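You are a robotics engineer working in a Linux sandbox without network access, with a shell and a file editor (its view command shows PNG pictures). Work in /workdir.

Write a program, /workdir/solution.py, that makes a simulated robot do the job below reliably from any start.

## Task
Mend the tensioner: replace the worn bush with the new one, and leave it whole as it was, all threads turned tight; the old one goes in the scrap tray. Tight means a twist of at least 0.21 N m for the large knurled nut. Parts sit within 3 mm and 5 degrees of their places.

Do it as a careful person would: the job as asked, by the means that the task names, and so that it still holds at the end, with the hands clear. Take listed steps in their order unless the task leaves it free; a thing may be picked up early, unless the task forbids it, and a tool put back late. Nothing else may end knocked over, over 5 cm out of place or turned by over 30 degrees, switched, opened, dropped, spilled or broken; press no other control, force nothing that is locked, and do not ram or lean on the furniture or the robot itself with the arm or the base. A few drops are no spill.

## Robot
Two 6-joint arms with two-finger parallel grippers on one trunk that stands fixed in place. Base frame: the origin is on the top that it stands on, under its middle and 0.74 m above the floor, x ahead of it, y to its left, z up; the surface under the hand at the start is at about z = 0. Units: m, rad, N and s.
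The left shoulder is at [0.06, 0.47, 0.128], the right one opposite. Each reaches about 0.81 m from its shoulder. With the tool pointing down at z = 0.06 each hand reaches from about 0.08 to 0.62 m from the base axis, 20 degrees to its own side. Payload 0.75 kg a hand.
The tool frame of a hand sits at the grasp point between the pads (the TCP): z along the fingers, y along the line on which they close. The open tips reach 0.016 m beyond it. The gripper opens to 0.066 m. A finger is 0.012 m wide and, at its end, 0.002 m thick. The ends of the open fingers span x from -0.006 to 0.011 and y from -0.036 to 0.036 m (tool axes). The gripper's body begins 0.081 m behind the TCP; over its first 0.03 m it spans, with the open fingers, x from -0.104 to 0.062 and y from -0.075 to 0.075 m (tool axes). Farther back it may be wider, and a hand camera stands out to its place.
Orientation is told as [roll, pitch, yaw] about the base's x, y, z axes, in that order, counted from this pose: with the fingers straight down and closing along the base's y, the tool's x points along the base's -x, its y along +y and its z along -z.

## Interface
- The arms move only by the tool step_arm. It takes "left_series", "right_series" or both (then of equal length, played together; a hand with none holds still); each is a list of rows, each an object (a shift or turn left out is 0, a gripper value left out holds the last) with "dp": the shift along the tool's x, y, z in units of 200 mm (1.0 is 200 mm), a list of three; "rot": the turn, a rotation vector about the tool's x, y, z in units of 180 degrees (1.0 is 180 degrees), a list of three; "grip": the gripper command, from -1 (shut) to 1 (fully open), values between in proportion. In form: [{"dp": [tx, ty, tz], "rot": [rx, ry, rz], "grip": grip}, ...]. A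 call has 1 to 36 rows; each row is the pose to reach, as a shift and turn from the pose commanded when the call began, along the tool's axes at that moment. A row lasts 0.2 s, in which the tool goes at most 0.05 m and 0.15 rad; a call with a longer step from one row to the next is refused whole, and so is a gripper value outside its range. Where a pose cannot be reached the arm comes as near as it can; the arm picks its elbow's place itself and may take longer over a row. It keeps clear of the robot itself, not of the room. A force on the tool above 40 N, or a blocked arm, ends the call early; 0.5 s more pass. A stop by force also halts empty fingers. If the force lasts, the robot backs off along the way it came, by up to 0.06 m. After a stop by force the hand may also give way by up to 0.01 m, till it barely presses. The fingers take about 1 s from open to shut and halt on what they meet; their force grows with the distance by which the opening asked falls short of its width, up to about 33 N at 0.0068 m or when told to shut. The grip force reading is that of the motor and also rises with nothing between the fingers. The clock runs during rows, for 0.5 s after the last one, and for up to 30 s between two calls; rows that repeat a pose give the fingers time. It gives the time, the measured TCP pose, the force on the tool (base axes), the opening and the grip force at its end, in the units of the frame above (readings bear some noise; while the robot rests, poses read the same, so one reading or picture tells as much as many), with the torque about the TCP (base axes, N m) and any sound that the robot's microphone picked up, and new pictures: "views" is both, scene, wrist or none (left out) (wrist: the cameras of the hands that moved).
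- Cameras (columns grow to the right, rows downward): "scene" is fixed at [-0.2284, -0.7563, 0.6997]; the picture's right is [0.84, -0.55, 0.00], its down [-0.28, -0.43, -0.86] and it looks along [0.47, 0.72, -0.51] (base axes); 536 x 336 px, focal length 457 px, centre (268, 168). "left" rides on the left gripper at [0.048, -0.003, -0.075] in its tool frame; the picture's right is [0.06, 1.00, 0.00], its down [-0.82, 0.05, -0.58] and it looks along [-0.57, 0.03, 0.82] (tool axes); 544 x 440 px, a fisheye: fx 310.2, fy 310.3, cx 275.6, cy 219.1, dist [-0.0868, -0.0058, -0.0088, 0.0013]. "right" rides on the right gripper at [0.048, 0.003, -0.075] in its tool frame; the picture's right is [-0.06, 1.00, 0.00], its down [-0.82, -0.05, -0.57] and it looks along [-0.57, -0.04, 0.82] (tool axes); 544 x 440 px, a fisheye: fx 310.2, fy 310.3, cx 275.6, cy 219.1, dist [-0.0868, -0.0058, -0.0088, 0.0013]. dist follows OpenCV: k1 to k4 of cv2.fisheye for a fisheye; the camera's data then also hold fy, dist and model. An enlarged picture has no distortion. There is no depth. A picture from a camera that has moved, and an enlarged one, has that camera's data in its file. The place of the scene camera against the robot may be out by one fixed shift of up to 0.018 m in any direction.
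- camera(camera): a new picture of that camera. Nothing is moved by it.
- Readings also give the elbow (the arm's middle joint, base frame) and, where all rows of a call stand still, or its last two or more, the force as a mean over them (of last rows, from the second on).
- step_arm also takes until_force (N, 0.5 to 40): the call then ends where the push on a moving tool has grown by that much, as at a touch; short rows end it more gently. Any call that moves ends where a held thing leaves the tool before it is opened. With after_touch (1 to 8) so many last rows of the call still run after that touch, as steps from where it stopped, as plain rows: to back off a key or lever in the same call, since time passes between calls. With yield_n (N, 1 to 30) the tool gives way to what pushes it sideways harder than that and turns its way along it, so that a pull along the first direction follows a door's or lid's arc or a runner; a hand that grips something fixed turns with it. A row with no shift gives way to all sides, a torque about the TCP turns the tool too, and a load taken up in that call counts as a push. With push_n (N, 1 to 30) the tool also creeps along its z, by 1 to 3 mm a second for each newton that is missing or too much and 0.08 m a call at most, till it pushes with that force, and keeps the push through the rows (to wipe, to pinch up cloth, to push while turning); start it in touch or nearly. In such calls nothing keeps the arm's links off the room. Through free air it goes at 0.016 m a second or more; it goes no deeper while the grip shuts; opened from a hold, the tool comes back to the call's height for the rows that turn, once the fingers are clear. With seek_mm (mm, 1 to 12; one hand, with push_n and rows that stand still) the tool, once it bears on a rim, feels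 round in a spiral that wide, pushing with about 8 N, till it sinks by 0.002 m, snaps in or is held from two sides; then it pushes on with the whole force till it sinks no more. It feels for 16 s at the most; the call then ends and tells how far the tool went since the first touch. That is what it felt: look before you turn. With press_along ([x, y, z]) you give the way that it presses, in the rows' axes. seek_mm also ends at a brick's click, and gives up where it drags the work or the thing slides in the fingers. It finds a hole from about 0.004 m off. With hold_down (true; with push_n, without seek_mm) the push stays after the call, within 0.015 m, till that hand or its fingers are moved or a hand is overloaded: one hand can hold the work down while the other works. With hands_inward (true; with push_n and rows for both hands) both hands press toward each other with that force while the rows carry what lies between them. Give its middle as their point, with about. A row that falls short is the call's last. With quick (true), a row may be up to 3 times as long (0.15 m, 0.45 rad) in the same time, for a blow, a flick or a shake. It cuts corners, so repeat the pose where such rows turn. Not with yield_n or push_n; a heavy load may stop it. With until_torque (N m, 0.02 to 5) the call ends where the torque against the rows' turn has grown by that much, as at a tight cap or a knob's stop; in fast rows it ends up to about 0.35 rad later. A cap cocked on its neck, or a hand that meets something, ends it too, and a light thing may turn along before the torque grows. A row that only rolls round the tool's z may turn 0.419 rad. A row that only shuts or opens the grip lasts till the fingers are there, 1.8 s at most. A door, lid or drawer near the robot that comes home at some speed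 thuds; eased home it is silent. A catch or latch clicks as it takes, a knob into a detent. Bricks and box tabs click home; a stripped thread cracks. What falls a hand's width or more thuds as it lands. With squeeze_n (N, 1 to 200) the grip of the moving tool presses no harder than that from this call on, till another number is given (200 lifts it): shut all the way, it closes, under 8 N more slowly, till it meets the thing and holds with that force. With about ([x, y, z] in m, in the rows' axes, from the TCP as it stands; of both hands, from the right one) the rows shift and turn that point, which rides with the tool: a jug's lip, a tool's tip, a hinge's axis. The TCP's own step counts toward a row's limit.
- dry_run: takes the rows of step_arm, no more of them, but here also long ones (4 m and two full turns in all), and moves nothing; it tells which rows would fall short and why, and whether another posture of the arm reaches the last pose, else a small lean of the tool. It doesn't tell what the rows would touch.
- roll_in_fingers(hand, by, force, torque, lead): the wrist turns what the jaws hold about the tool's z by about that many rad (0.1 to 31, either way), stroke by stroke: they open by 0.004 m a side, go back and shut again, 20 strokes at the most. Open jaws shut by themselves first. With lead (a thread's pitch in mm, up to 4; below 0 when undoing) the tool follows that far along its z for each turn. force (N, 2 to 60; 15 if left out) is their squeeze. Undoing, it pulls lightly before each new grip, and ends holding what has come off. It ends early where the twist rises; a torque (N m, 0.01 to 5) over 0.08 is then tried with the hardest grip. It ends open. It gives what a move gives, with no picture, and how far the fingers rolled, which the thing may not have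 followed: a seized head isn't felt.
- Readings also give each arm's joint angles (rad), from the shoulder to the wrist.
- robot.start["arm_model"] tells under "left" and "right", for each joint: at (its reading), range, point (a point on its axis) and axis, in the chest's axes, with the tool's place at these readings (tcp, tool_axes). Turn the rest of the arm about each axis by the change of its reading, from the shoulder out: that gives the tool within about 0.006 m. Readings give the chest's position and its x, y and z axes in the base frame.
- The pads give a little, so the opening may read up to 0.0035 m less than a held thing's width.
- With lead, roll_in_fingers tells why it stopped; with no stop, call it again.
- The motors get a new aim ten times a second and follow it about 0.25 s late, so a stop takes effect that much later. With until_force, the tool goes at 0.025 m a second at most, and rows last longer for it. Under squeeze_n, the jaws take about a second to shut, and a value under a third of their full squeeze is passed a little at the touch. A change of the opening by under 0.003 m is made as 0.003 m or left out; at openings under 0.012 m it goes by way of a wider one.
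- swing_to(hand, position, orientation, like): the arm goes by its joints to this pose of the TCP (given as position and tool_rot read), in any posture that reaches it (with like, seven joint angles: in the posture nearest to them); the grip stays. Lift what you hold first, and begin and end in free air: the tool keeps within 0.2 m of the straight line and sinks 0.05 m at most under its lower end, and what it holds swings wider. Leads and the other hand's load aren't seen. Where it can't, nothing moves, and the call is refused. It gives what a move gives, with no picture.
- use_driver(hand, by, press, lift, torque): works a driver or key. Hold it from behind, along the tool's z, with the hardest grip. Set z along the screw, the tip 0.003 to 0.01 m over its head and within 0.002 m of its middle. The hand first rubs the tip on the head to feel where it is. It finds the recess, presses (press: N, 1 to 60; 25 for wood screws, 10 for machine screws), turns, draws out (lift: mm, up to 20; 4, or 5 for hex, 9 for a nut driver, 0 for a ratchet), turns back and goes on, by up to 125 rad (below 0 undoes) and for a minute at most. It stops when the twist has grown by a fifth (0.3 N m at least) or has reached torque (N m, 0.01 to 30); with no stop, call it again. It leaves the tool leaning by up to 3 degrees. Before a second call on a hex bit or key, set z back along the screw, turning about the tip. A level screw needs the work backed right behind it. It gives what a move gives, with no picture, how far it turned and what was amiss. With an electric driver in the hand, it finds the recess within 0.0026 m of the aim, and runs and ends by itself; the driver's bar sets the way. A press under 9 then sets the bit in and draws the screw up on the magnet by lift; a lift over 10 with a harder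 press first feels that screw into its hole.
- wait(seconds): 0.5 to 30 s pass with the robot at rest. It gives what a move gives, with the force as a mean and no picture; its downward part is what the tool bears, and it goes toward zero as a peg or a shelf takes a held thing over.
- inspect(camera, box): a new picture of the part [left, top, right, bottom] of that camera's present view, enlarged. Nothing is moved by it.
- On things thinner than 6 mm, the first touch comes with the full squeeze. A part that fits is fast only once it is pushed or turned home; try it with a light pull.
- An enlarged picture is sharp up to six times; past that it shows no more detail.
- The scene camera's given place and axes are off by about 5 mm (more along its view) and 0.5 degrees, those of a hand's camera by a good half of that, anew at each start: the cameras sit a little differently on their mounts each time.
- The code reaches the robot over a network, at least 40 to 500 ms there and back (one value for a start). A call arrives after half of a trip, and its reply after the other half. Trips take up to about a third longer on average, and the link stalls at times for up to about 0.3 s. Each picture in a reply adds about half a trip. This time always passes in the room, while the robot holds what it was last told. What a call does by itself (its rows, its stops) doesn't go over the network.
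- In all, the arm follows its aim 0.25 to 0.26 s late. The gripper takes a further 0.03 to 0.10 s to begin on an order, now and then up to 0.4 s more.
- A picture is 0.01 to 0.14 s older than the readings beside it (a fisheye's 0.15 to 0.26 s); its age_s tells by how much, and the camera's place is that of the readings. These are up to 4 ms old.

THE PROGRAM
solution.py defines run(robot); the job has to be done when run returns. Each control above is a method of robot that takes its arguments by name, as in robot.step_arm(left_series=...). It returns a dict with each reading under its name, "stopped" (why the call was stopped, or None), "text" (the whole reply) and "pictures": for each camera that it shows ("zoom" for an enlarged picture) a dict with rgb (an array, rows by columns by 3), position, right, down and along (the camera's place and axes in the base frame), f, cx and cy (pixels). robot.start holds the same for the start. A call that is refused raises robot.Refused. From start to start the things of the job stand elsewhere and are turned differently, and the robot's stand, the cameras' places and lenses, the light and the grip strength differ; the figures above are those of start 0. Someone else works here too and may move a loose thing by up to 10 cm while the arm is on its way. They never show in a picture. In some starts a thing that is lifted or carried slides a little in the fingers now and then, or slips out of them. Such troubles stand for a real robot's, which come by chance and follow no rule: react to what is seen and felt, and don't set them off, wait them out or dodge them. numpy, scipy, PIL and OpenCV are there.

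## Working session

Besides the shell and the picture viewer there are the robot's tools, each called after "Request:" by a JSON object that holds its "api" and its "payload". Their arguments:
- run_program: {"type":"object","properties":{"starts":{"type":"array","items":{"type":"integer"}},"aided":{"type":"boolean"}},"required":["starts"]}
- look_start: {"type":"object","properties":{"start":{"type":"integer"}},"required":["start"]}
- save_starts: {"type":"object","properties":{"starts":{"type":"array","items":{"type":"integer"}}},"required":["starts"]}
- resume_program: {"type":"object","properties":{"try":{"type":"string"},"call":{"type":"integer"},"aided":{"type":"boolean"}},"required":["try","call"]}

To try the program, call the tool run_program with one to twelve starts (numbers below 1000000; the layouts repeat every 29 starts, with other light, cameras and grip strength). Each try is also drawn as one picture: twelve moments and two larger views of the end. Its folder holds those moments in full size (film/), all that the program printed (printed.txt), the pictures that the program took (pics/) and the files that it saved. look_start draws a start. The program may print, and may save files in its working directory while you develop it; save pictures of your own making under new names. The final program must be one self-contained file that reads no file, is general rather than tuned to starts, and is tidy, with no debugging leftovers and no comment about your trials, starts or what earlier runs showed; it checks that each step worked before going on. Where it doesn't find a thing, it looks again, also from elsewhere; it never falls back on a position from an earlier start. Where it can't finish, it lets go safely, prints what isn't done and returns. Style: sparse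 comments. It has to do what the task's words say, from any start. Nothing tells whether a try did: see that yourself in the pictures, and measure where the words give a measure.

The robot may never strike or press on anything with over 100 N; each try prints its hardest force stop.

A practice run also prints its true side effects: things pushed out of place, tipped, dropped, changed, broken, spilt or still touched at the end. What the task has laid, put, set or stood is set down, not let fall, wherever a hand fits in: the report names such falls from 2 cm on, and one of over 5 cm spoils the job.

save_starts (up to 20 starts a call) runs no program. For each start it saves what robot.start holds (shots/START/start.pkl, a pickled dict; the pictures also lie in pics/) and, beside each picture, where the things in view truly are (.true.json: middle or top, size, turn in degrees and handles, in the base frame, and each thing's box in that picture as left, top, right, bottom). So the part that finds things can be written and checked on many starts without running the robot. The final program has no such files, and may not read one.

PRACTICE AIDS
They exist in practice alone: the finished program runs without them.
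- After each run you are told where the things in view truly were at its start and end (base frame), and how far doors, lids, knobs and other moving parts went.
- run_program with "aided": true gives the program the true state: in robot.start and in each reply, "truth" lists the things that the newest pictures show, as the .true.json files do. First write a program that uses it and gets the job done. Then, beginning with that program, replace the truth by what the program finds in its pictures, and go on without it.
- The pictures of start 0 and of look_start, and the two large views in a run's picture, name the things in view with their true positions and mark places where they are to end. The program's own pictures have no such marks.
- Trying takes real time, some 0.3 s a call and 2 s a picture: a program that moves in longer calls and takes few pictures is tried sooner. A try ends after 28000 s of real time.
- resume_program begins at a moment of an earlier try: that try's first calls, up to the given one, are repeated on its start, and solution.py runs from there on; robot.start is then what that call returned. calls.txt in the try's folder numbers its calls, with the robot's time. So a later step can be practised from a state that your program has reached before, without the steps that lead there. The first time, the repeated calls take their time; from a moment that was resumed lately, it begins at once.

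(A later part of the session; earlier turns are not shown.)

View /workdir/runs/002_start1/pics/000_scene.png

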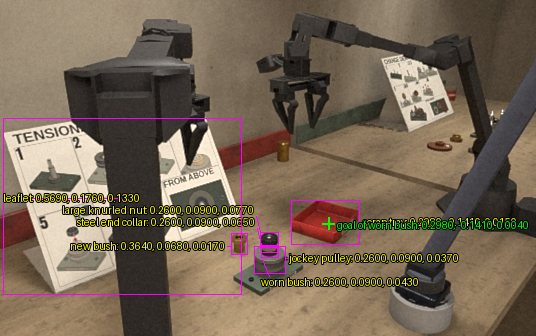

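```bash
cd /workdir; cat > ov.py <<'E'
import pickle, json, numpy as np, cv2
ims=[]
for s in range(29):
    d=pickle.load(open(f'shots/{s}/start.pkl','rb'))
    T={}
    for c in ('scene','left','right'):
        for t in json.load(open(f'shots/{s}/pics/000_{c}.true.json'))['things']:
            T.setdefault(t['name'],t)
    print('---',s,'L',d['left_position'],d['left_tool_rot'],'R',d['right_position'],d['right_tool_rot'],'cam',d['pictures']['scene']['position'],d['pictures']['scene']['f'])
    for n,t in T.items():
        print('   ',n,t.get('centre',t.get('top')),t['size'],t['yaw'],t.get('foot_top_z'))
    im=d['pictures']['scene']['rgb'].copy()
    cv2.putText(im,str(s),(5,25),0,0.9,(255,255,0),2)
    ims.append(im)
ims.append(ims[0]*0)
for k in range(0,30,12):
    sub=ims[k:k+12]
    rows=[np.hstack(sub[i:i+3]) for i in range(0,len(sub),3)]
    cv2.imwrite(f'pics/ov{k//12}.png',np.vstack(rows)[...,::-1])
E
python3 ov.py
```

```text
--- 0 L [0.2584, 0.3292, 0.3451] [0.007, 0.011, 0.0] R [0.3954, -0.4703, 0.2034] [-0.002, 0.014, 0.003] cam [-0.2284 -0.7563  0.6997] 457.4
    jockey pulley [0.16, 0.09, 0.037] [0.058, 0.058, 0.026] -90.0 [0.024, 0.05]
    new bush [0.075, 0.152, 0.017] [0.032, 0.032, 0.033] -11.0 [0.0, 0.033]
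    steel end collar [0.16, 0.09, 0.065] [0.03, 0.03, 0.01] -90.0 [0.06, 0.07]
    large knurled nut [0.16, 0.09, 0.077] [0.032, 0.032, 0.014] -90.0 [0.07, 0.084]
    worn bush [0.16, 0.09, 0.043] [0.032, 0.032, 0.033] -90.0 [0.026, 0.059]
    scrap tray [0.139, -0.085, 0.004] [0.124, 0.104] -115.0 None
    bronze billet [0.56, -0.41, 0.031] [0.038, 0.038, 0.062] -90.0 [0.0, 0.062]
    leaflet [0.462, 0.148, 0.133] [0.42, 0.193, 0.265] -77.0 [0.0, 0.265]
--- 1 L [0.3483, 0.2309, 0.2473] [0.01, 0.011, -0.002] R [0.3408, -0.0921, 0.2465] [-0.012, 0.008, 0.002] cam [-0.2369  0.6473  0.5087] 461.6
    jockey pulley [0.26, 0.09, 0.037] [0.058, 0.058, 0.026] -90.0 [0.024, 0.05]
    new bush [0.364, 0.068, 0.017] [0.032, 0.032, 0.033] 170.0 [0.0, 0.033]
    steel end collar [0.26, 0.09, 0.065] [0.03, 0.03, 0.01] -90.0 [0.06, 0.07]
    large knurled nut [0.26, 0.09, 0.077] [0.032, 0.032, 0.014] -90.0 [0.07, 0.084]
    worn bush [0.26, 0.09, 0.043] [0.032, 0.032, 0.033] -90.0 [0.026, 0.059]
    scrap tray [0.298, -0.141, 0.004] [0.124, 0.104] -80.0 None
    leaflet [0.569, 0.176, 0.133] [0.42, 0.193, 0.265] -95.0 [0.0, 0.265]
--- 2 L [0.3041, 0.1793, 0.2473] [0.012, 0.011, -0.003] R [0.3248, -0.136, 0.2468] [-0.012, 0.01, 0.005] cam [-0.4694  0.6322  0.8706] 461.6
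    jockey pulley [0.26, 0.09, 0.037] [0.058, 0.058, 0.026] -90.0 [0.024, 0.05]
    new bush [0.135, -0.063, 0.017] [0.032, 0.032, 0.033] 81.0 [0.0, 0.033]
    steel end collar [0.26, 0.09, 0.065] [0.03, 0.03, 0.01] -90.0 [0.06, 0.07]
    large knurled nut [0.26, 0.09, 0.077] [0.032, 0.032, 0.014] -90.0 [0.07, 0.084]
    worn bush [0.26, 0.09, 0.043] [0.032, 0.032, 0.033] -90.0 [0.026, 0.059]
    scrap tray [0.278, -0.234, 0.004] [0.124, 0.104] -118.0 None
    leaflet [0.516, 0.009, 0.133] [0.42, 0.193, 0.265] -88.0 [0.0, 0.265]
--- 3 L [0.3478, 0.0578, 0.2456] [0.014, 0.009, -0.007] R [0.3524, -0.2237, 0.2472] [-0.011, 0.01, -0.002] cam [-0.1351  0.3783  0.739 ] 461.6
    jockey pulley [0.11, 0.04, 0.037] [0.058, 0.058, 0.026] -90.0 [0.024, 0.05]
    new bush [0.057, -0.079, 0.017] [0.032, 0.032, 0.033] -170.0 [0.0, 0.033]
    steel end collar [0.11, 0.04, 0.065] [0.03, 0.03, 0.01] -90.0 [0.06, 0.07]
    large knurled nut [0.11, 0.04, 0.077] [0.032, 0.032, 0.014] -90.0 [0.07, 0.084]
    worn bush [0.11, 0.04, 0.043] [0.032, 0.032, 0.033] -90.0 [0.026, 0.059]
    scrap tray [0.177, -0.247, 0.004] [0.124, 0.104] -55.0 None
    leaflet [0.432, -0.054, 0.133] [0.42, 0.193, 0.265] -78.0 [0.0, 0.265]
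    bronze billet [0.51, -0.46, 0.031] [0.038, 0.038, 0.062] -90.0 [0.0, 0.062]
--- 4 L [0.2869, 0.0285, 0.2461] [0.014, 0.007, -0.005] R [0.4026, -0.3263, 0.2477] [-0.003, 0.014, 0.003] cam [-0.4905 -0.4794  0.5745] 446.8
    jockey pulley [0.11, 0.04, 0.037] [0.058, 0.058, 0.026] -90.0 [0.024, 0.05]
    new bush [0.116, -0.085, 0.017] [0.032, 0.032, 0.033] 50.0 [0.0, 0.033]
    steel end collar [0.11, 0.04, 0.065] [0.03, 0.03, 0.01] -90.0 [0.06, 0.07]
    large knurled nut [0.11, 0.04, 0.077] [0.032, 0.032, 0.014] -90.0 [0.07, 0.084]
    worn bush [0.11, 0.04, 0.043] [0.032, 0.032, 0.033] -90.0 [0.026, 0.059]
    scrap tray [0.052, -0.225, 0.004] [0.124, 0.104] 135.0 None
    leaflet [0.385, -0.073, 0.133] [0.42, 0.193, 0.265] -107.0 [0.0, 0.265]
    bronze billet [0.51, -0.46, 0.031] [0.038, 0.038, 0.062] -90.0 [0.0, 0.062]
--- 5 L [0.3506, 0.2264, 0.2472] [0.011, 0.012, -0.002] R [0.3315, -0.1195, 0.2462] [-0.012, 0.01, 0.007] cam [-0.3273 -0.4296  0.5568] 458.2
    jockey pulley [0.26, 0.09, 0.037] [0.058, 0.058, 0.026] -90.0 [0.024, 0.05]
    new bush [0.285, -0.107, 0.017] [0.032, 0.032, 0.033] -45.0 [0.0, 0.033]
    steel end collar [0.26, 0.09, 0.065] [0.03, 0.03, 0.01] -90.0 [0.06, 0.07]
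    large knurled nut [0.26, 0.09, 0.077] [0.032, 0.032, 0.014] -90.0 [0.07, 0.084]
    worn bush [0.26, 0.09, 0.043] [0.032, 0.032, 0.033] -90.0 [0.026, 0.059]
    scrap tray [0.173, -0.105, 0.004] [0.124, 0.104] -92.0 None
    leaflet [0.475, -0.005, 0.133] [0.42, 0.193, 0.265] -92.0 [0.0, 0.265]
--- 6 L [0.3082, 0.1732, 0.2926] [0.013, 0.009, -0.005] R [0.314, -0.1595, 0.2472] [-0.012, 0.01, 0.005] cam [-0.3253  0.4614  0.5955] 461.6
    jockey pulley [0.21, 0.04, 0.037] [0.058, 0.058, 0.026] -90.0 [0.024, 0.05]
    new bush [0.152, -0.078, 0.017] [0.032, 0.032, 0.033] -100.0 [0.0, 0.033]
    steel end collar [0.21, 0.04, 0.065] [0.03, 0.03, 0.01] -90.0 [0.06, 0.07]
    large knurled nut [0.21, 0.04, 0.077] [0.032, 0.032, 0.014] -90.0 [0.07, 0.084]
    worn bush [0.21, 0.04, 0.043] [0.032, 0.032, 0.033] -90.0 [0.026, 0.059]
    scrap tray [0.352, -0.051, 0.004] [0.124, 0.104] -100.0 None
    leaflet [0.549, 0.035, 0.133] [0.42, 0.193, 0.265] -89.0 [0.0, 0.265]
--- 7 L [0.308, 0.1734, 0.2819] [0.011, 0.007, -0.002] R [0.3407, -0.0922, 0.2461] [-0.014, 0.01, 0.005] cam [-0.0867 -0.5971  1.146 ] 461.6
    jockey pulley [0.26, 0.09, 0.037] [0.058, 0.058, 0.026] -90.0 [0.024, 0.05]
    new bush [0.181, 0.078, 0.017] [0.032, 0.032, 0.033] -148.0 [0.0, 0.033]
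    steel end collar [0.26, 0.09, 0.065] [0.03, 0.03, 0.01] -90.0 [0.06, 0.07]
    large knurled nut [0.26, 0.09, 0.077] [0.032, 0.032, 0.014] -90.0 [0.07, 0.084]
    worn bush [0.26, 0.09, 0.043] [0.032, 0.032, 0.033] -90.0 [0.026, 0.059]
    scrap tray [0.33, -0.186, 0.004] [0.124, 0.104] -60.0 None
    leaflet [0.577, 0.202, 0.133] [0.42, 0.193, 0.265] -76.0 [0.0, 0.265]
--- 8 L [0.3215, 0.1459, 0.2467] [0.012, 0.009, -0.003] R [0.3363, -0.1068, 0.2465] [-0.01, 0.009, 0.007] cam [-0.2175 -0.4655  0.7908] 461.6
    jockey pulley [0.26, 0.09, 0.037] [0.058, 0.058, 0.026] -90.0 [0.024, 0.05]
    new bush [0.14, 0.011, 0.017] [0.032, 0.032, 0.033] 70.0 [0.0, 0.033]
    steel end collar [0.26, 0.09, 0.065] [0.03, 0.03, 0.01] -90.0 [0.06, 0.07]
    large knurled nut [0.26, 0.09, 0.077] [0.032, 0.032, 0.014] -90.0 [0.07, 0.084]
    worn bush [0.26, 0.09, 0.043] [0.032, 0.032, 0.033] -90.0 [0.026, 0.059]
    scrap tray [0.274, -0.201, 0.004] [0.124, 0.104] -120.0 None
    leaflet [0.505, 0.047, 0.133] [0.42, 0.193, 0.265] -93.0 [0.0, 0.265]
--- 9 L [0.3142, 0.2769, 0.3401] [0.007, 0.009, 0.0] R [0.2893, -0.0136, 0.2456] [-0.012, 0.007, 0.005] cam [-0.2908  0.547   0.6657] 461.6
    jockey pulley [0.16, 0.09, 0.037] [0.058, 0.058, 0.026] -90.0 [0.024, 0.05]
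    new bush [0.075, 0.115, 0.017] [0.032, 0.032, 0.033] -34.0 [0.0, 0.033]
    steel end collar [0.16, 0.09, 0.065] [0.03, 0.03, 0.01] -90.0 [0.06, 0.07]
    large knurled nut [0.16, 0.09, 0.077] [0.032, 0.032, 0.014] -90.0 [0.07, 0.084]
    worn bush [0.16, 0.09, 0.043] [0.032, 0.032, 0.033] -90.0 [0.026, 0.059]
    scrap tray [0.26, -0.106, 0.004] [0.124, 0.104] -61.0 None
    leaflet [0.496, 0.04, 0.133] [0.42, 0.193, 0.265] -96.0 [0.0, 0.265]
--- 10 L [0.3279, 0.1294, 0.2463] [0.014, 0.011, -0.005] R [0.3104, -0.1676, 0.2467] [-0.014, 0.011, 0.003] cam [-0.208  -0.588   0.6201] 445.4
    jockey pulley [0.26, 0.04, 0.037] [0.058, 0.058, 0.026] -90.0 [0.024, 0.05]
    new bush [0.375, 0.028, 0.017] [0.032, 0.032, 0.033] 125.0 [0.0, 0.033]
    steel end collar [0.26, 0.04, 0.065] [0.03, 0.03, 0.01] -90.0 [0.06, 0.07]
    large knurled nut [0.26, 0.04, 0.077] [0.032, 0.032, 0.014] -90.0 [0.07, 0.084]
    worn bush [0.26, 0.04, 0.043] [0.032, 0.032, 0.033] -90.0 [0.026, 0.059]
    scrap tray [0.246, -0.242, 0.004] [0.124, 0.104] -97.0 None
    leaflet [0.52, 0.094, 0.133] [0.42, 0.193, 0.265] -91.0 [0.0, 0.265]
--- 11 L [0.3002, 0.4703, 0.3248] [0.002, 0.012, 0.0] R [0.2924, -0.3568, 0.3503] [-0.005, 0.009, 0.002] cam [-0.8085 -0.5452  0.9649] 461.6
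    jockey pulley [0.11, -0.01, 0.037] [0.058, 0.058, 0.026] -90.0 [0.024, 0.05]
    new bush [0.059, -0.097, 0.017] [0.032, 0.032, 0.033] 48.0 [0.0, 0.033]
    steel end collar [0.11, -0.01, 0.065] [0.03, 0.03, 0.01] -90.0 [0.06, 0.07]
    large knurled nut [0.11, -0.01, 0.077] [0.032, 0.032, 0.014] -90.0 [0.07, 0.084]
    worn bush [0.11, -0.01, 0.043] [0.032, 0.032, 0.033] -90.0 [0.026, 0.059]
    scrap tray [0.01, -0.254, 0.004] [0.124, 0.104] -75.0 None
    axle grease tin [0.5, 0.46, 0.035] [0.083, 0.083, 0.07] -5.0 [0.0, 0.07]
    bronze billet [0.51, -0.51, 0.031] [0.038, 0.038, 0.062] -90.0 [0.0, 0.062]
--- 12 L [0.2845, 0.0475, 0.2724] [0.014, 0.007, -0.007] R [0.3058, -0.1771, 0.2474] [-0.01, 0.007, 0.005] cam [0.1989 0.5469 0.6758] 461.6
    jockey pulley [0.26, -0.01, 0.037] [0.058, 0.058, 0.026] -90.0 [0.024, 0.05]
    new bush [0.343, 0.025, 0.017] [0.032, 0.032, 0.033] -92.0 [0.0, 0.033]
    steel end collar [0.26, -0.01, 0.065] [0.03, 0.03, 0.01] -90.0 [0.06, 0.07]
    large knurled nut [0.26, -0.01, 0.077] [0.032, 0.032, 0.014] -90.0 [0.07, 0.084]
    worn bush [0.26, -0.01, 0.043] [0.032, 0.032, 0.033] -90.0 [0.026, 0.059]
    scrap tray [0.353, -0.314, 0.004] [0.124, 0.104] -106.0 None
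    leaflet [0.592, -0.023, 0.133] [0.42, 0.193, 0.265] -100.0 [0.0, 0.265]
--- 13 L [0.317, 0.3642, 0.2936] [0.005, 0.011, 0.002] R [0.3956, -0.4708, 0.2033] [-0.003, 0.014, 0.0] cam [-0.4358 -0.8776  1.0574] 461.6
    jockey pulley [0.11, 0.09, 0.037] [0.058, 0.058, 0.026] -90.0 [0.024, 0.05]
    new bush [0.19, 0.052, 0.017] [0.032, 0.032, 0.033] 89.0 [0.0, 0.033]
    steel end collar [0.11, 0.09, 0.065] [0.03, 0.03, 0.01] -90.0 [0.06, 0.07]
    large knurled nut [0.11, 0.09, 0.077] [0.032, 0.032, 0.014] -90.0 [0.07, 0.084]
    worn bush [0.11, 0.09, 0.043] [0.032, 0.032, 0.033] -90.0 [0.026, 0.059]
    scrap tray [0.021, -0.157, 0.004] [0.124, 0.104] -87.0 None
    bronze billet [0.51, -0.41, 0.031] [0.038, 0.038, 0.062] -90.0 [0.0, 0.062]
    leaflet [0.337, 0.061, 0.133] [0.42, 0.193, 0.265] -89.0 [0.0, 0.265]
    axle grease tin [0.5, 0.56, 0.035] [0.083, 0.083, 0.07] -5.0 [0.0, 0.07]
--- 14 L [0.4124, 0.3349, 0.2476] [0.007, 0.012, 0.0] R [0.3465, -0.0663, 0.246] [-0.012, 0.009, 0.004] cam [-0.3692  0.378   0.6801] 461.6
    jockey pulley [0.26, 0.09, 0.037] [0.058, 0.058, 0.026] -90.0 [0.024, 0.05]
    new bush [0.161, 0.098, 0.017] [0.032, 0.032, 0.033] 56.0 [0.0, 0.033]
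    steel end collar [0.26, 0.09, 0.065] [0.03, 0.03, 0.01] -90.0 [0.06, 0.07]
    large knurled nut [0.26, 0.09, 0.077] [0.032, 0.032, 0.014] -90.0 [0.07, 0.084]
    worn bush [0.26, 0.09, 0.043] [0.032, 0.032, 0.033] -90.0 [0.026, 0.059]
    scrap tray [0.233, -0.179, 0.004] [0.124, 0.104] -55.0 None
    leaflet [0.518, 0.124, 0.133] [0.42, 0.193, 0.265] -78.0 [0.0, 0.265]
    axle grease tin [0.65, 0.56, 0.035] [0.083, 0.083, 0.07] -5.0 [0.0, 0.07]
--- 15 L [0.3011, 0.1851, 0.2877] [0.01, 0.011, -0.004] R [0.3494, -0.0497, 0.2451] [-0.016, 0.011, 0.005] cam [-0.3319 -0.4153  1.1191] 461.6
    jockey pulley [0.21, 0.09, 0.037] [0.058, 0.058, 0.026] -90.0 [0.024, 0.05]
    new bush [0.294, 0.091, 0.017] [0.032, 0.032, 0.033] -85.0 [0.0, 0.033]
    steel end collar [0.21, 0.09, 0.065] [0.03, 0.03, 0.01] -90.0 [0.06, 0.07]
    large knurled nut [0.21, 0.09, 0.077] [0.032, 0.032, 0.014] -90.0 [0.07, 0.084]
    worn bush [0.21, 0.09, 0.043] [0.032, 0.032, 0.033] -90.0 [0.026, 0.059]
    scrap tray [0.299, -0.107, 0.004] [0.124, 0.104] -75.0 None
    leaflet [0.459, 0.218, 0.133] [0.42, 0.193, 0.265] -99.0 [0.0, 0.265]
--- 16 L [0.3313, 0.1209, 0.2462] [0.014, 0.01, -0.005] R [0.3285, -0.1275, 0.2466] [-0.012, 0.01, 0.007] cam [-0.2877 -0.5954  1.1054] 461.6
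    jockey pulley [0.21, 0.04, 0.037] [0.058, 0.058, 0.026] -90.0 [0.024, 0.05]
    new bush [0.129, -0.014, 0.017] [0.032, 0.032, 0.033] -30.0 [0.0, 0.033]
    steel end collar [0.21, 0.04, 0.065] [0.03, 0.03, 0.01] -90.0 [0.06, 0.07]
    large knurled nut [0.21, 0.04, 0.077] [0.032, 0.032, 0.014] -90.0 [0.07, 0.084]
    worn bush [0.21, 0.04, 0.043] [0.032, 0.032, 0.033] -90.0 [0.026, 0.059]
    scrap tray [0.337, -0.186, 0.004] [0.124, 0.104] -86.0 None
    leaflet [0.542, -0.063, 0.133] [0.42, 0.193, 0.265] -97.0 [0.0, 0.265]
--- 17 L [0.3451, 0.0732, 0.2458] [0.014, 0.01, -0.003] R [0.3046, -0.1791, 0.2476] [-0.01, 0.009, 0.005] cam [-0.139   0.3654  0.7846] 461.6
    jockey pulley [0.21, 0.04, 0.037] [0.058, 0.058, 0.026] -90.0 [0.024, 0.05]
    new bush [0.193, -0.093, 0.017] [0.032, 0.032, 0.033] 25.0 [0.0, 0.033]
    steel end collar [0.21, 0.04, 0.065] [0.03, 0.03, 0.01] -90.0 [0.06, 0.07]
    large knurled nut [0.21, 0.04, 0.077] [0.032, 0.032, 0.014] -90.0 [0.07, 0.084]
    worn bush [0.21, 0.04, 0.043] [0.032, 0.032, 0.033] -90.0 [0.026, 0.059]
    scrap tray [0.328, -0.223, 0.004] [0.124, 0.104] -102.0 None
    leaflet [0.56, 0.002, 0.133] [0.42, 0.193, 0.265] -93.0 [0.0, 0.265]
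--- 18 L [0.3076, 0.1746, 0.2995] [0.012, 0.008, -0.002] R [0.2802, -0.0698, 0.2829] [-0.014, 0.007, 0.003] cam [-0.7603  0.8031  1.049 ] 461.6
    jockey pulley [0.26, 0.09, 0.037] [0.058, 0.058, 0.026] -90.0 [0.024, 0.05]
    new bush [0.171, 0.081, 0.017] [0.032, 0.032, 0.033] 155.0 [0.0, 0.033]
    steel end collar [0.26, 0.09, 0.065] [0.03, 0.03, 0.01] -90.0 [0.06, 0.07]
    large knurled nut [0.26, 0.09, 0.077] [0.032, 0.032, 0.014] -90.0 [0.07, 0.084]
    worn bush [0.26, 0.09, 0.043] [0.032, 0.032, 0.033] -90.0 [0.026, 0.059]
    scrap tray [0.325, -0.154, 0.004] [0.124, 0.104] -92.0 None
    leaflet [0.571, 0.076, 0.133] [0.42, 0.193, 0.265] -79.0 [0.0, 0.265]
--- 19 L [0.3394, 0.2441, 0.2698] [0.011, 0.011, -0.002] R [0.3462, -0.0716, 0.2458] [-0.014, 0.009, 0.002] cam [-0.0645  0.3371  0.827 ] 461.6
    jockey pulley [0.26, 0.09, 0.037] [0.058, 0.058, 0.026] -90.0 [0.024, 0.05]
    new bush [0.341, 0.122, 0.017] [0.032, 0.032, 0.033] -171.0 [0.0, 0.033]
    steel end collar [0.26, 0.09, 0.065] [0.03, 0.03, 0.01] -90.0 [0.06, 0.07]
    large knurled nut [0.26, 0.09, 0.077] [0.032, 0.032, 0.014] -90.0 [0.07, 0.084]
    worn bush [0.26, 0.09, 0.043] [0.032, 0.032, 0.033] -90.0 [0.026, 0.059]
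    scrap tray [0.34, -0.149, 0.004] [0.124, 0.104] -121.0 None
    leaflet [0.584, 0.048, 0.133] [0.42, 0.193, 0.265] -88.0 [0.0, 0.265]
--- 20 L [0.3094, 0.2817, 0.2907] [0.009, 0.009, -0.002] R [0.3955, -0.4699, 0.2035] [-0.002, 0.012, -0.002] cam [-0.3668  0.4618  0.6278] 461.6
    jockey pulley [0.16, 0.09, 0.037] [0.058, 0.058, 0.026] -90.0 [0.024, 0.05]
    new bush [0.275, 0.074, 0.017] [0.032, 0.032, 0.033] 26.0 [0.0, 0.033]
    steel end collar [0.16, 0.09, 0.065] [0.03, 0.03, 0.01] -90.0 [0.06, 0.07]
    large knurled nut [0.16, 0.09, 0.077] [0.032, 0.032, 0.014] -90.0 [0.07, 0.084]
    worn bush [0.16, 0.09, 0.043] [0.032, 0.032, 0.033] -90.0 [0.026, 0.059]
    scrap tray [0.168, -0.119, 0.004] [0.124, 0.104] -93.0 None
    bronze billet [0.56, -0.41, 0.031] [0.038, 0.038, 0.062] -90.0 [0.0, 0.062]
    leaflet [0.426, 0.08, 0.133] [0.42, 0.193, 0.265] -86.0 [0.0, 0.265]
    axle grease tin [0.55, 0.56, 0.035] [0.083, 0.083, 0.07] -5.0 [0.0, 0.07]
--- 21 L [0.3329, 0.116, 0.2463] [0.013, 0.011, -0.004] R [0.328, -0.1308, 0.2464] [-0.012, 0.01, 0.005] cam [-0.287  -0.527   0.6493] 448.7
    jockey pulley [0.26, 0.04, 0.037] [0.058, 0.058, 0.026] -90.0 [0.024, 0.05]
    new bush [0.373, -0.011, 0.017] [0.032, 0.032, 0.033] 19.0 [0.0, 0.033]
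    steel end collar [0.26, 0.04, 0.065] [0.03, 0.03, 0.01] -90.0 [0.06, 0.07]
    large knurled nut [0.26, 0.04, 0.077] [0.032, 0.032, 0.014] -90.0 [0.07, 0.084]
    worn bush [0.26, 0.04, 0.043] [0.032, 0.032, 0.033] -90.0 [0.026, 0.059]
    scrap tray [0.223, -0.259, 0.004] [0.124, 0.104] -53.0 None
    leaflet [0.556, -0.049, 0.133] [0.42, 0.193, 0.265] -104.0 [0.0, 0.265]
--- 22 L [0.3121, 0.1651, 0.2678] [0.013, 0.009, -0.003] R [0.3404, -0.093, 0.2457] [-0.014, 0.01, 0.004] cam [-0.278   0.3773  0.7975] 461.6
    jockey pulley [0.26, 0.09, 0.037] [0.058, 0.058, 0.026] -90.0 [0.024, 0.05]
    new bush [0.159, 0.009, 0.017] [0.032, 0.032, 0.033] 75.0 [0.0, 0.033]
    steel end collar [0.26, 0.09, 0.065] [0.03, 0.03, 0.01] -90.0 [0.06, 0.07]
    large knurled nut [0.26, 0.09, 0.077] [0.032, 0.032, 0.014] -90.0 [0.07, 0.084]
    worn bush [0.26, 0.09, 0.043] [0.032, 0.032, 0.033] -90.0 [0.026, 0.059]
    scrap tray [0.28, -0.209, 0.004] [0.124, 0.104] -126.0 None
    leaflet [0.497, 0.194, 0.133] [0.42, 0.193, 0.265] -78.0 [0.0, 0.265]
--- 23 L [0.3408, 0.0903, 0.2462] [0.012, 0.01, -0.005] R [0.3186, -0.1521, 0.2466] [-0.012, 0.01, 0.005] cam [-0.3383 -0.4969  0.6855] 450.6
    jockey pulley [0.21, 0.04, 0.037] [0.058, 0.058, 0.026] -90.0 [0.024, 0.05]
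    new bush [0.264, -0.072, 0.017] [0.032, 0.032, 0.033] -10.0 [0.0, 0.033]
    steel end collar [0.21, 0.04, 0.065] [0.03, 0.03, 0.01] -90.0 [0.06, 0.07]
    large knurled nut [0.21, 0.04, 0.077] [0.032, 0.032, 0.014] -90.0 [0.07, 0.084]
    worn bush [0.21, 0.04, 0.043] [0.032, 0.032, 0.033] -90.0 [0.026, 0.059]
    scrap tray [0.074, -0.158, 0.004] [0.124, 0.104] -67.0 None
    leaflet [0.478, -0.073, 0.133] [0.42, 0.193, 0.265] -99.0 [0.0, 0.265]
--- 24 L [0.2974, 0.2945, 0.3301] [0.009, 0.011, -0.002] R [0.2882, -0.02, 0.2455] [-0.014, 0.007, 0.005] cam [-0.2269 -0.5729  0.6841] 415.3
    jockey pulley [0.06, 0.09, 0.037] [0.058, 0.058, 0.026] -90.0 [0.024, 0.05]
    new bush [0.13, -0.027, 0.017] [0.032, 0.032, 0.033] -111.0 [0.0, 0.033]
    steel end collar [0.06, 0.09, 0.065] [0.03, 0.03, 0.01] -90.0 [0.06, 0.07]
    large knurled nut [0.06, 0.09, 0.077] [0.032, 0.032, 0.014] -90.0 [0.07, 0.084]
    worn bush [0.06, 0.09, 0.043] [0.032, 0.032, 0.033] -90.0 [0.026, 0.059]
    scrap tray [0.115, -0.177, 0.004] [0.124, 0.104] -72.0 None
    leaflet [0.399, 0.038, 0.133] [0.42, 0.193, 0.265] -89.0 [0.0, 0.265]
    axle grease tin [0.45, 0.56, 0.035] [0.083, 0.083, 0.07] -5.0 [0.0, 0.07]
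--- 25 L [0.352, 0.2247, 0.2471] [0.011, 0.012, -0.002] R [0.3461, -0.0685, 0.2458] [-0.014, 0.01, 0.005] cam [-0.3184 -0.4623  0.5749] 461.6
    jockey pulley [0.26, 0.09, 0.037] [0.058, 0.058, 0.026] -90.0 [0.024, 0.05]
    new bush [0.361, 0.022, 0.017] [0.032, 0.032, 0.033] -32.0 [0.0, 0.033]
    steel end collar [0.26, 0.09, 0.065] [0.03, 0.03, 0.01] -90.0 [0.06, 0.07]
    large knurled nut [0.26, 0.09, 0.077] [0.032, 0.032, 0.014] -90.0 [0.07, 0.084]
    worn bush [0.26, 0.09, 0.043] [0.032, 0.032, 0.033] -90.0 [0.026, 0.059]
    scrap tray [0.18, -0.073, 0.004] [0.124, 0.104] -70.0 None
    leaflet [0.513, -0.047, 0.133] [0.42, 0.193, 0.265] -91.0 [0.0, 0.265]
--- 26 L [0.2952, 0.2971, 0.3096] [0.009, 0.007, 0.0] R [0.2867, -0.0315, 0.2455] [-0.016, 0.009, 0.004] cam [-0.2507 -0.4708  0.6002] 461.6
    jockey pulley [0.16, 0.09, 0.037] [0.058, 0.058, 0.026] -90.0 [0.024, 0.05]
    new bush [0.3, 0.106, 0.017] [0.032, 0.032, 0.033] -79.0 [0.0, 0.033]
    steel end collar [0.16, 0.09, 0.065] [0.03, 0.03, 0.01] -90.0 [0.06, 0.07]
    large knurled nut [0.16, 0.09, 0.077] [0.032, 0.032, 0.014] -90.0 [0.07, 0.084]
    worn bush [0.16, 0.09, 0.043] [0.032, 0.032, 0.033] -90.0 [0.026, 0.059]
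    scrap tray [0.279, -0.08, 0.004] [0.124, 0.104] 49.0 None
    leaflet [0.503, 0.048, 0.133] [0.42, 0.193, 0.265] -87.0 [0.0, 0.265]
--- 27 L [0.3243, 0.1396, 0.2465] [0.013, 0.009, -0.004] R [0.3394, -0.0974, 0.2459] [-0.014, 0.011, 0.006] cam [-0.1698  0.3019  0.8759] 461.6
    jockey pulley [0.26, 0.09, 0.037] [0.058, 0.058, 0.026] -90.0 [0.024, 0.05]
    new bush [0.218, -0.039, 0.017] [0.032, 0.032, 0.033] -139.0 [0.0, 0.033]
    steel end collar [0.26, 0.09, 0.065] [0.03, 0.03, 0.01] -90.0 [0.06, 0.07]
    large knurled nut [0.26, 0.09, 0.077] [0.032, 0.032, 0.014] -90.0 [0.07, 0.084]
    worn bush [0.26, 0.09, 0.043] [0.032, 0.032, 0.033] -90.0 [0.026, 0.059]
    scrap tray [0.365, -0.216, 0.004] [0.124, 0.104] -112.0 None
    leaflet [0.555, 0.161, 0.133] [0.42, 0.193, 0.265] -82.0 [0.0, 0.265]
--- 28 L [0.3125, 0.1648, 0.2473] [0.011, 0.009, -0.004] R [0.2706, -0.0994, 0.2875] [-0.012, 0.009, 0.005] cam [-0.1576  0.5305  1.1275] 461.6
    jockey pulley [0.31, 0.04, 0.037] [0.058, 0.058, 0.026] -90.0 [0.024, 0.05]
    new bush [0.179, -0.05, 0.017] [0.032, 0.032, 0.033] 35.0 [0.0, 0.033]
    steel end collar [0.31, 0.04, 0.065] [0.03, 0.03, 0.01] -90.0 [0.06, 0.07]
    large knurled nut [0.31, 0.04, 0.077] [0.032, 0.032, 0.014] -90.0 [0.07, 0.084]
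    worn bush [0.31, 0.04, 0.043] [0.032, 0.032, 0.033] -90.0 [0.026, 0.059]
    scrap tray [0.36, -0.124, 0.004] [0.124, 0.104] 85.0 None
    leaflet [0.626, 0.007, 0.133] [0.42, 0.193, 0.265] -86.0 [0.0, 0.265]
```

View /workdir/pics/ov0.png

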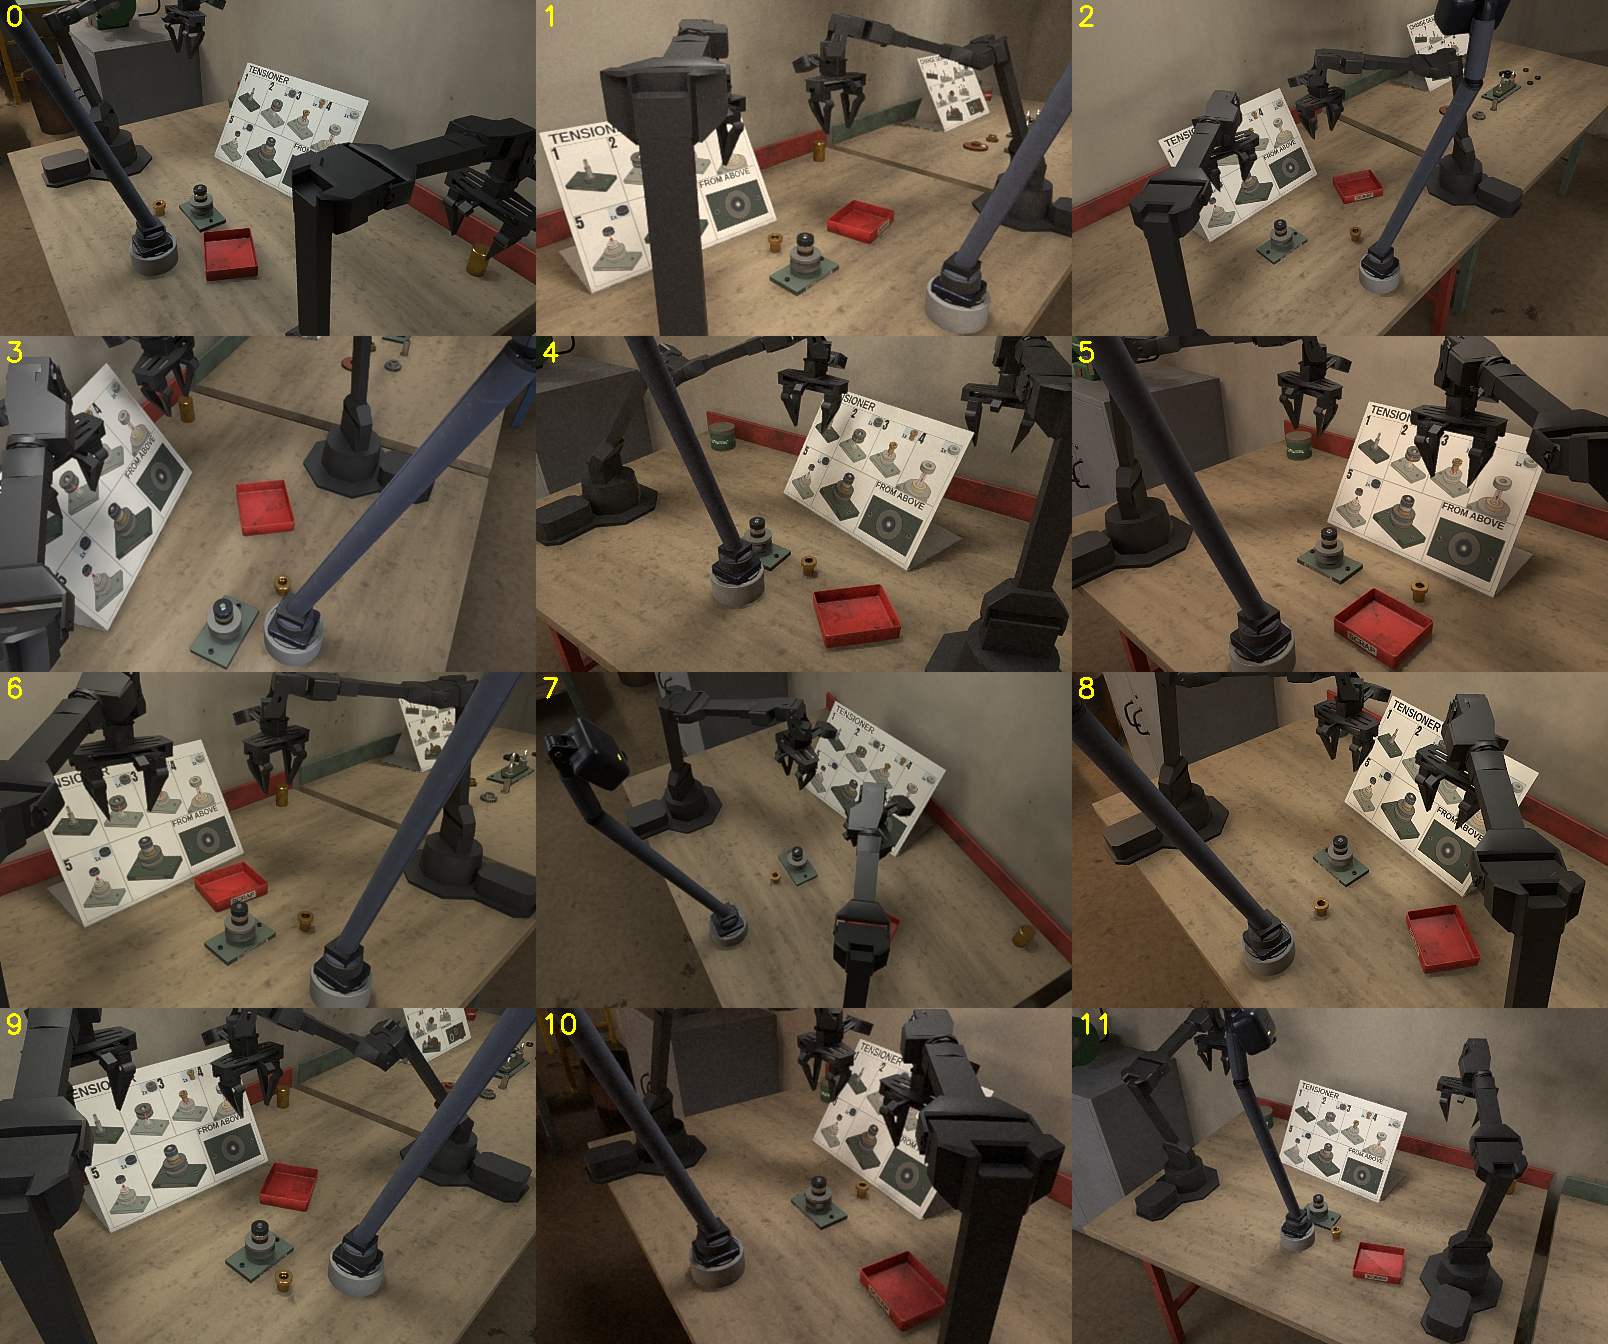

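View /workdir/pics/ov1.png

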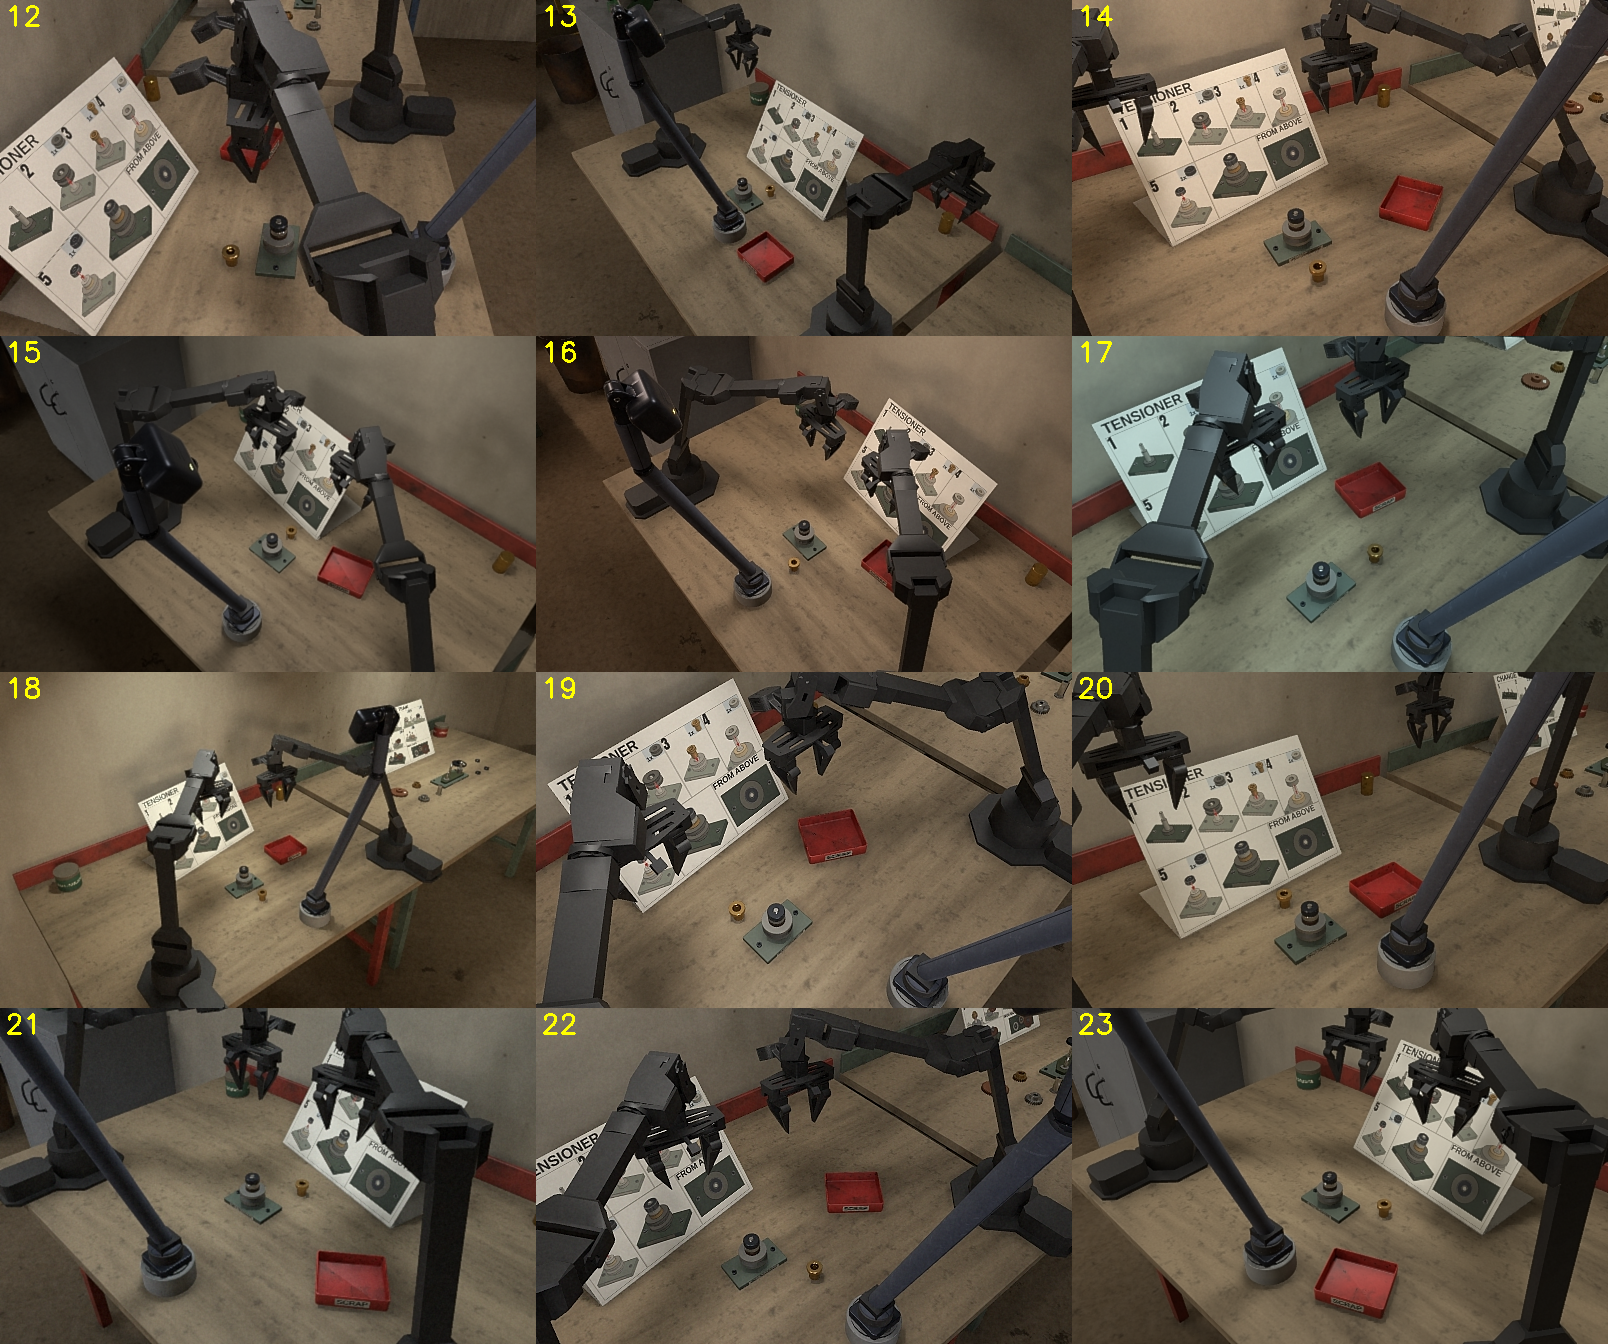

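```bash
cd /workdir; cat > solution.py <<'E'
import numpy as np
def run(robot):
    T={t['name']:t for t in robot.start['truth']} if isinstance(robot.start['truth'],list) else robot.start['truth']
    print(robot.start['truth'])
    print([a for a in dir(robot)])
    for box in ([40,45,260,250],[100,130,190,210],[190,195,270,275],[225,245,270,290],[300,165,385,240],[50,150,140,240],[130,60,230,150]):
        r=robot.inspect(camera='scene',box=box)
        print(r['text'], {k:(v if k!='rgb' else v.shape) for k,v in r['pictures']['zoom'].items()})
    r=robot.camera(camera='left')
    print(r.keys(), r['text'])
    r=robot.inspect(camera='left',box=[180,60,380,260])
    print(r['text'], {k:(v if k!='rgb' else v.shape) for k,v in r['pictures']['zoom'].items()})
    r=robot.inspect(camera='left',box=[0,0,544,440])
    print(r['text'], {k:(v if k!='rgb' else v.shape) for k,v in r['pictures']['zoom'].items()})
    r=robot.inspect(camera='left',box=[100,0,200,60])
    print(r['text'], {k:(v if k!='rgb' else v.shape) for k,v in r['pictures']['zoom'].items()})
E
```

```text
(no output)
```

Request:
{"api": "run_program", "payload": {"starts": [14], "aided": true}}

```text
start 14: the program ran to its end; ended at 1 s after 11 calls; force stops 0; side effects: none; picture: runs/004_start14/film.png
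truly, at the start (base frame, m): jockey pulley middle [0.26, 0.09, 0.037], turned -90.0 degrees; new bush middle [0.161, 0.098, 0.017], turned 56.0 degrees; steel end collar middle [0.26, 0.09, 0.065], turned -90.0 degrees; large knurled nut middle [0.26, 0.09, 0.077], turned -90.0 degrees; worn bush middle [0.26, 0.09, 0.043], turned -90.0 degrees; scrap tray top [0.233, -0.179, 0.004], turned -55.0 degrees; scrap tray middle [0.233, -0.179, 0.015], turned -55.0 degrees; leaflet middle [0.518, 0.124, 0.133], turned -78.0 degrees; axle grease tin middle [0.65, 0.56, 0.035], turned -5.0 degrees
truly, at the end (base frame, m): jockey pulley middle [0.26, 0.09, 0.037], turned -90.0 degrees; new bush middle [0.161, 0.098, 0.017], turned 56.0 degrees; steel end collar middle [0.26, 0.09, 0.065], turned -90.0 degrees; large knurled nut middle [0.26, 0.09, 0.077], turned -90.0 degrees; worn bush middle [0.26, 0.09, 0.043], turned -90.0 degrees; scrap tray top [0.233, -0.179, 0.004], turned -55.0 degrees; scrap tray middle [0.233, -0.179, 0.015], turned -55.0 degrees; leaflet middle [0.518, 0.124, 0.133], turned -78.0 degrees; axle grease tin middle [0.65, 0.56, 0.035], turned -5.0 degrees
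6, 3)}
4.20 times; it has an f, cx and cy of its own {'position': array([-0.3692,  0.378 ,  0.6801]), 'right': array([-0.5165, -0.8563,  0.    ]), 'down': array([-0.5019,  0.3028, -0.8102]), 'along': array([ 0.6937, -0.4185, -0.5862]), 'f': 1938.6, 'cx': 427.6, 'cy': -113.4, 'age_s': 0.081, 'rgb': (336, 536, 3)}
7.47 times; it has an f, cx and cy of its own {'position': array([-0.3692,  0.378 ,  0.6801]), 'right': array([-0.5165, -0.8563,  0.    ]), 'down': array([-0.5019,  0.3028, -0.8102]), 'along': array([ 0.6937, -0.4185, -0.5862]), 'f': 3446.4, 'cx': 421.1, 'cy': -574.9, 'age_s': 0.104, 'rgb': (336, 536, 3)}
4.48 times; it has an f, cx and cy of its own {'position': array([-0.3692,  0.378 ,  0.6801]), 'right': array([-0.5165, -0.8563,  0.    ]), 'down': array([-0.5019,  0.3028, -0.8102]), 'along': array([ 0.6937, -0.4185, -0.5862]), 'f': 2067.9, 'cx': -65.8, 'cy': 13.4, 'age_s': 0.11, 'rgb': (336, 536, 3)}
3.73 times; it has an f, cx and cy of its own {'position': array([-0.3692,  0.378 ,  0.6801]), 'right': array([-0.5165, -0.8563,  0.    ]), 'down': array([-0.5019,  0.3028, -0.8102]), 'along': array([ 0.6937, -0.4185, -0.5862]), 'f': 1723.2, 'cx': 913.9, 'cy': 67.2, 'age_s': 0.066, 'rgb': (336, 536, 3)}
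3.73 times; it has an f, cx and cy of its own {'position': array([-0.3692,  0.378 ,  0.6801]), 'right': array([-0.5165, -0.8563,  0.    ]), 'down': array([-0.5019,  0.3028, -0.8102]), 'along': array([ 0.6937, -0.4185, -0.5862]), 'f': 1723.2, 'cx': 596.5, 'cy': 403.2, 'age_s': 0.099, 'rgb': (336, 536, 3)}
dict_keys(['stopped', 'text', 'taken', 'truth', 'pictures']) taken
2.27 times; it has an f, cx and cy of its own {'position': array([0.3662, 0.3316, 0.3227]), 'right': array([-0.0592,  0.9982,  0.0076]), 'down': array([0.8239, 0.0445, 0.5649]), 'along': array([ 0.5636,  0.0398, -0.8251]), 'f': 703.6, 'cx': 258.3, 'cy': 440.2, 'age_s': 0.213, 'rgb': (544, 544, 3)}
0.41 times; it has an f, cx and cy of its own {'position': array([0.3662, 0.3316, 0.3227]), 'right': array([-0.0592,  0.9982,  0.0076]), 'down': array([0.8239, 0.0446, 0.5649]), 'along': array([ 0.5636,  0.0398, -0.8251]), 'f': 126.9, 'cx': 271.8, 'cy': 271.8, 'age_s': 0.213, 'rgb': (544, 544, 3)}
2.48 times; it has an f, cx and cy of its own {'position': array([0.3662, 0.3316, 0.3227]), 'right': array([-0.0592,  0.9982,  0.0076]), 'down': array([0.8239, 0.0446, 0.5649]), 'along': array([ 0.5636,  0.0398, -0.8251]), 'f': 769.8, 'cx': 763.0, 'cy': 978.4, 'age_s': 0.202, 'rgb': (544, 544, 3)}
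```

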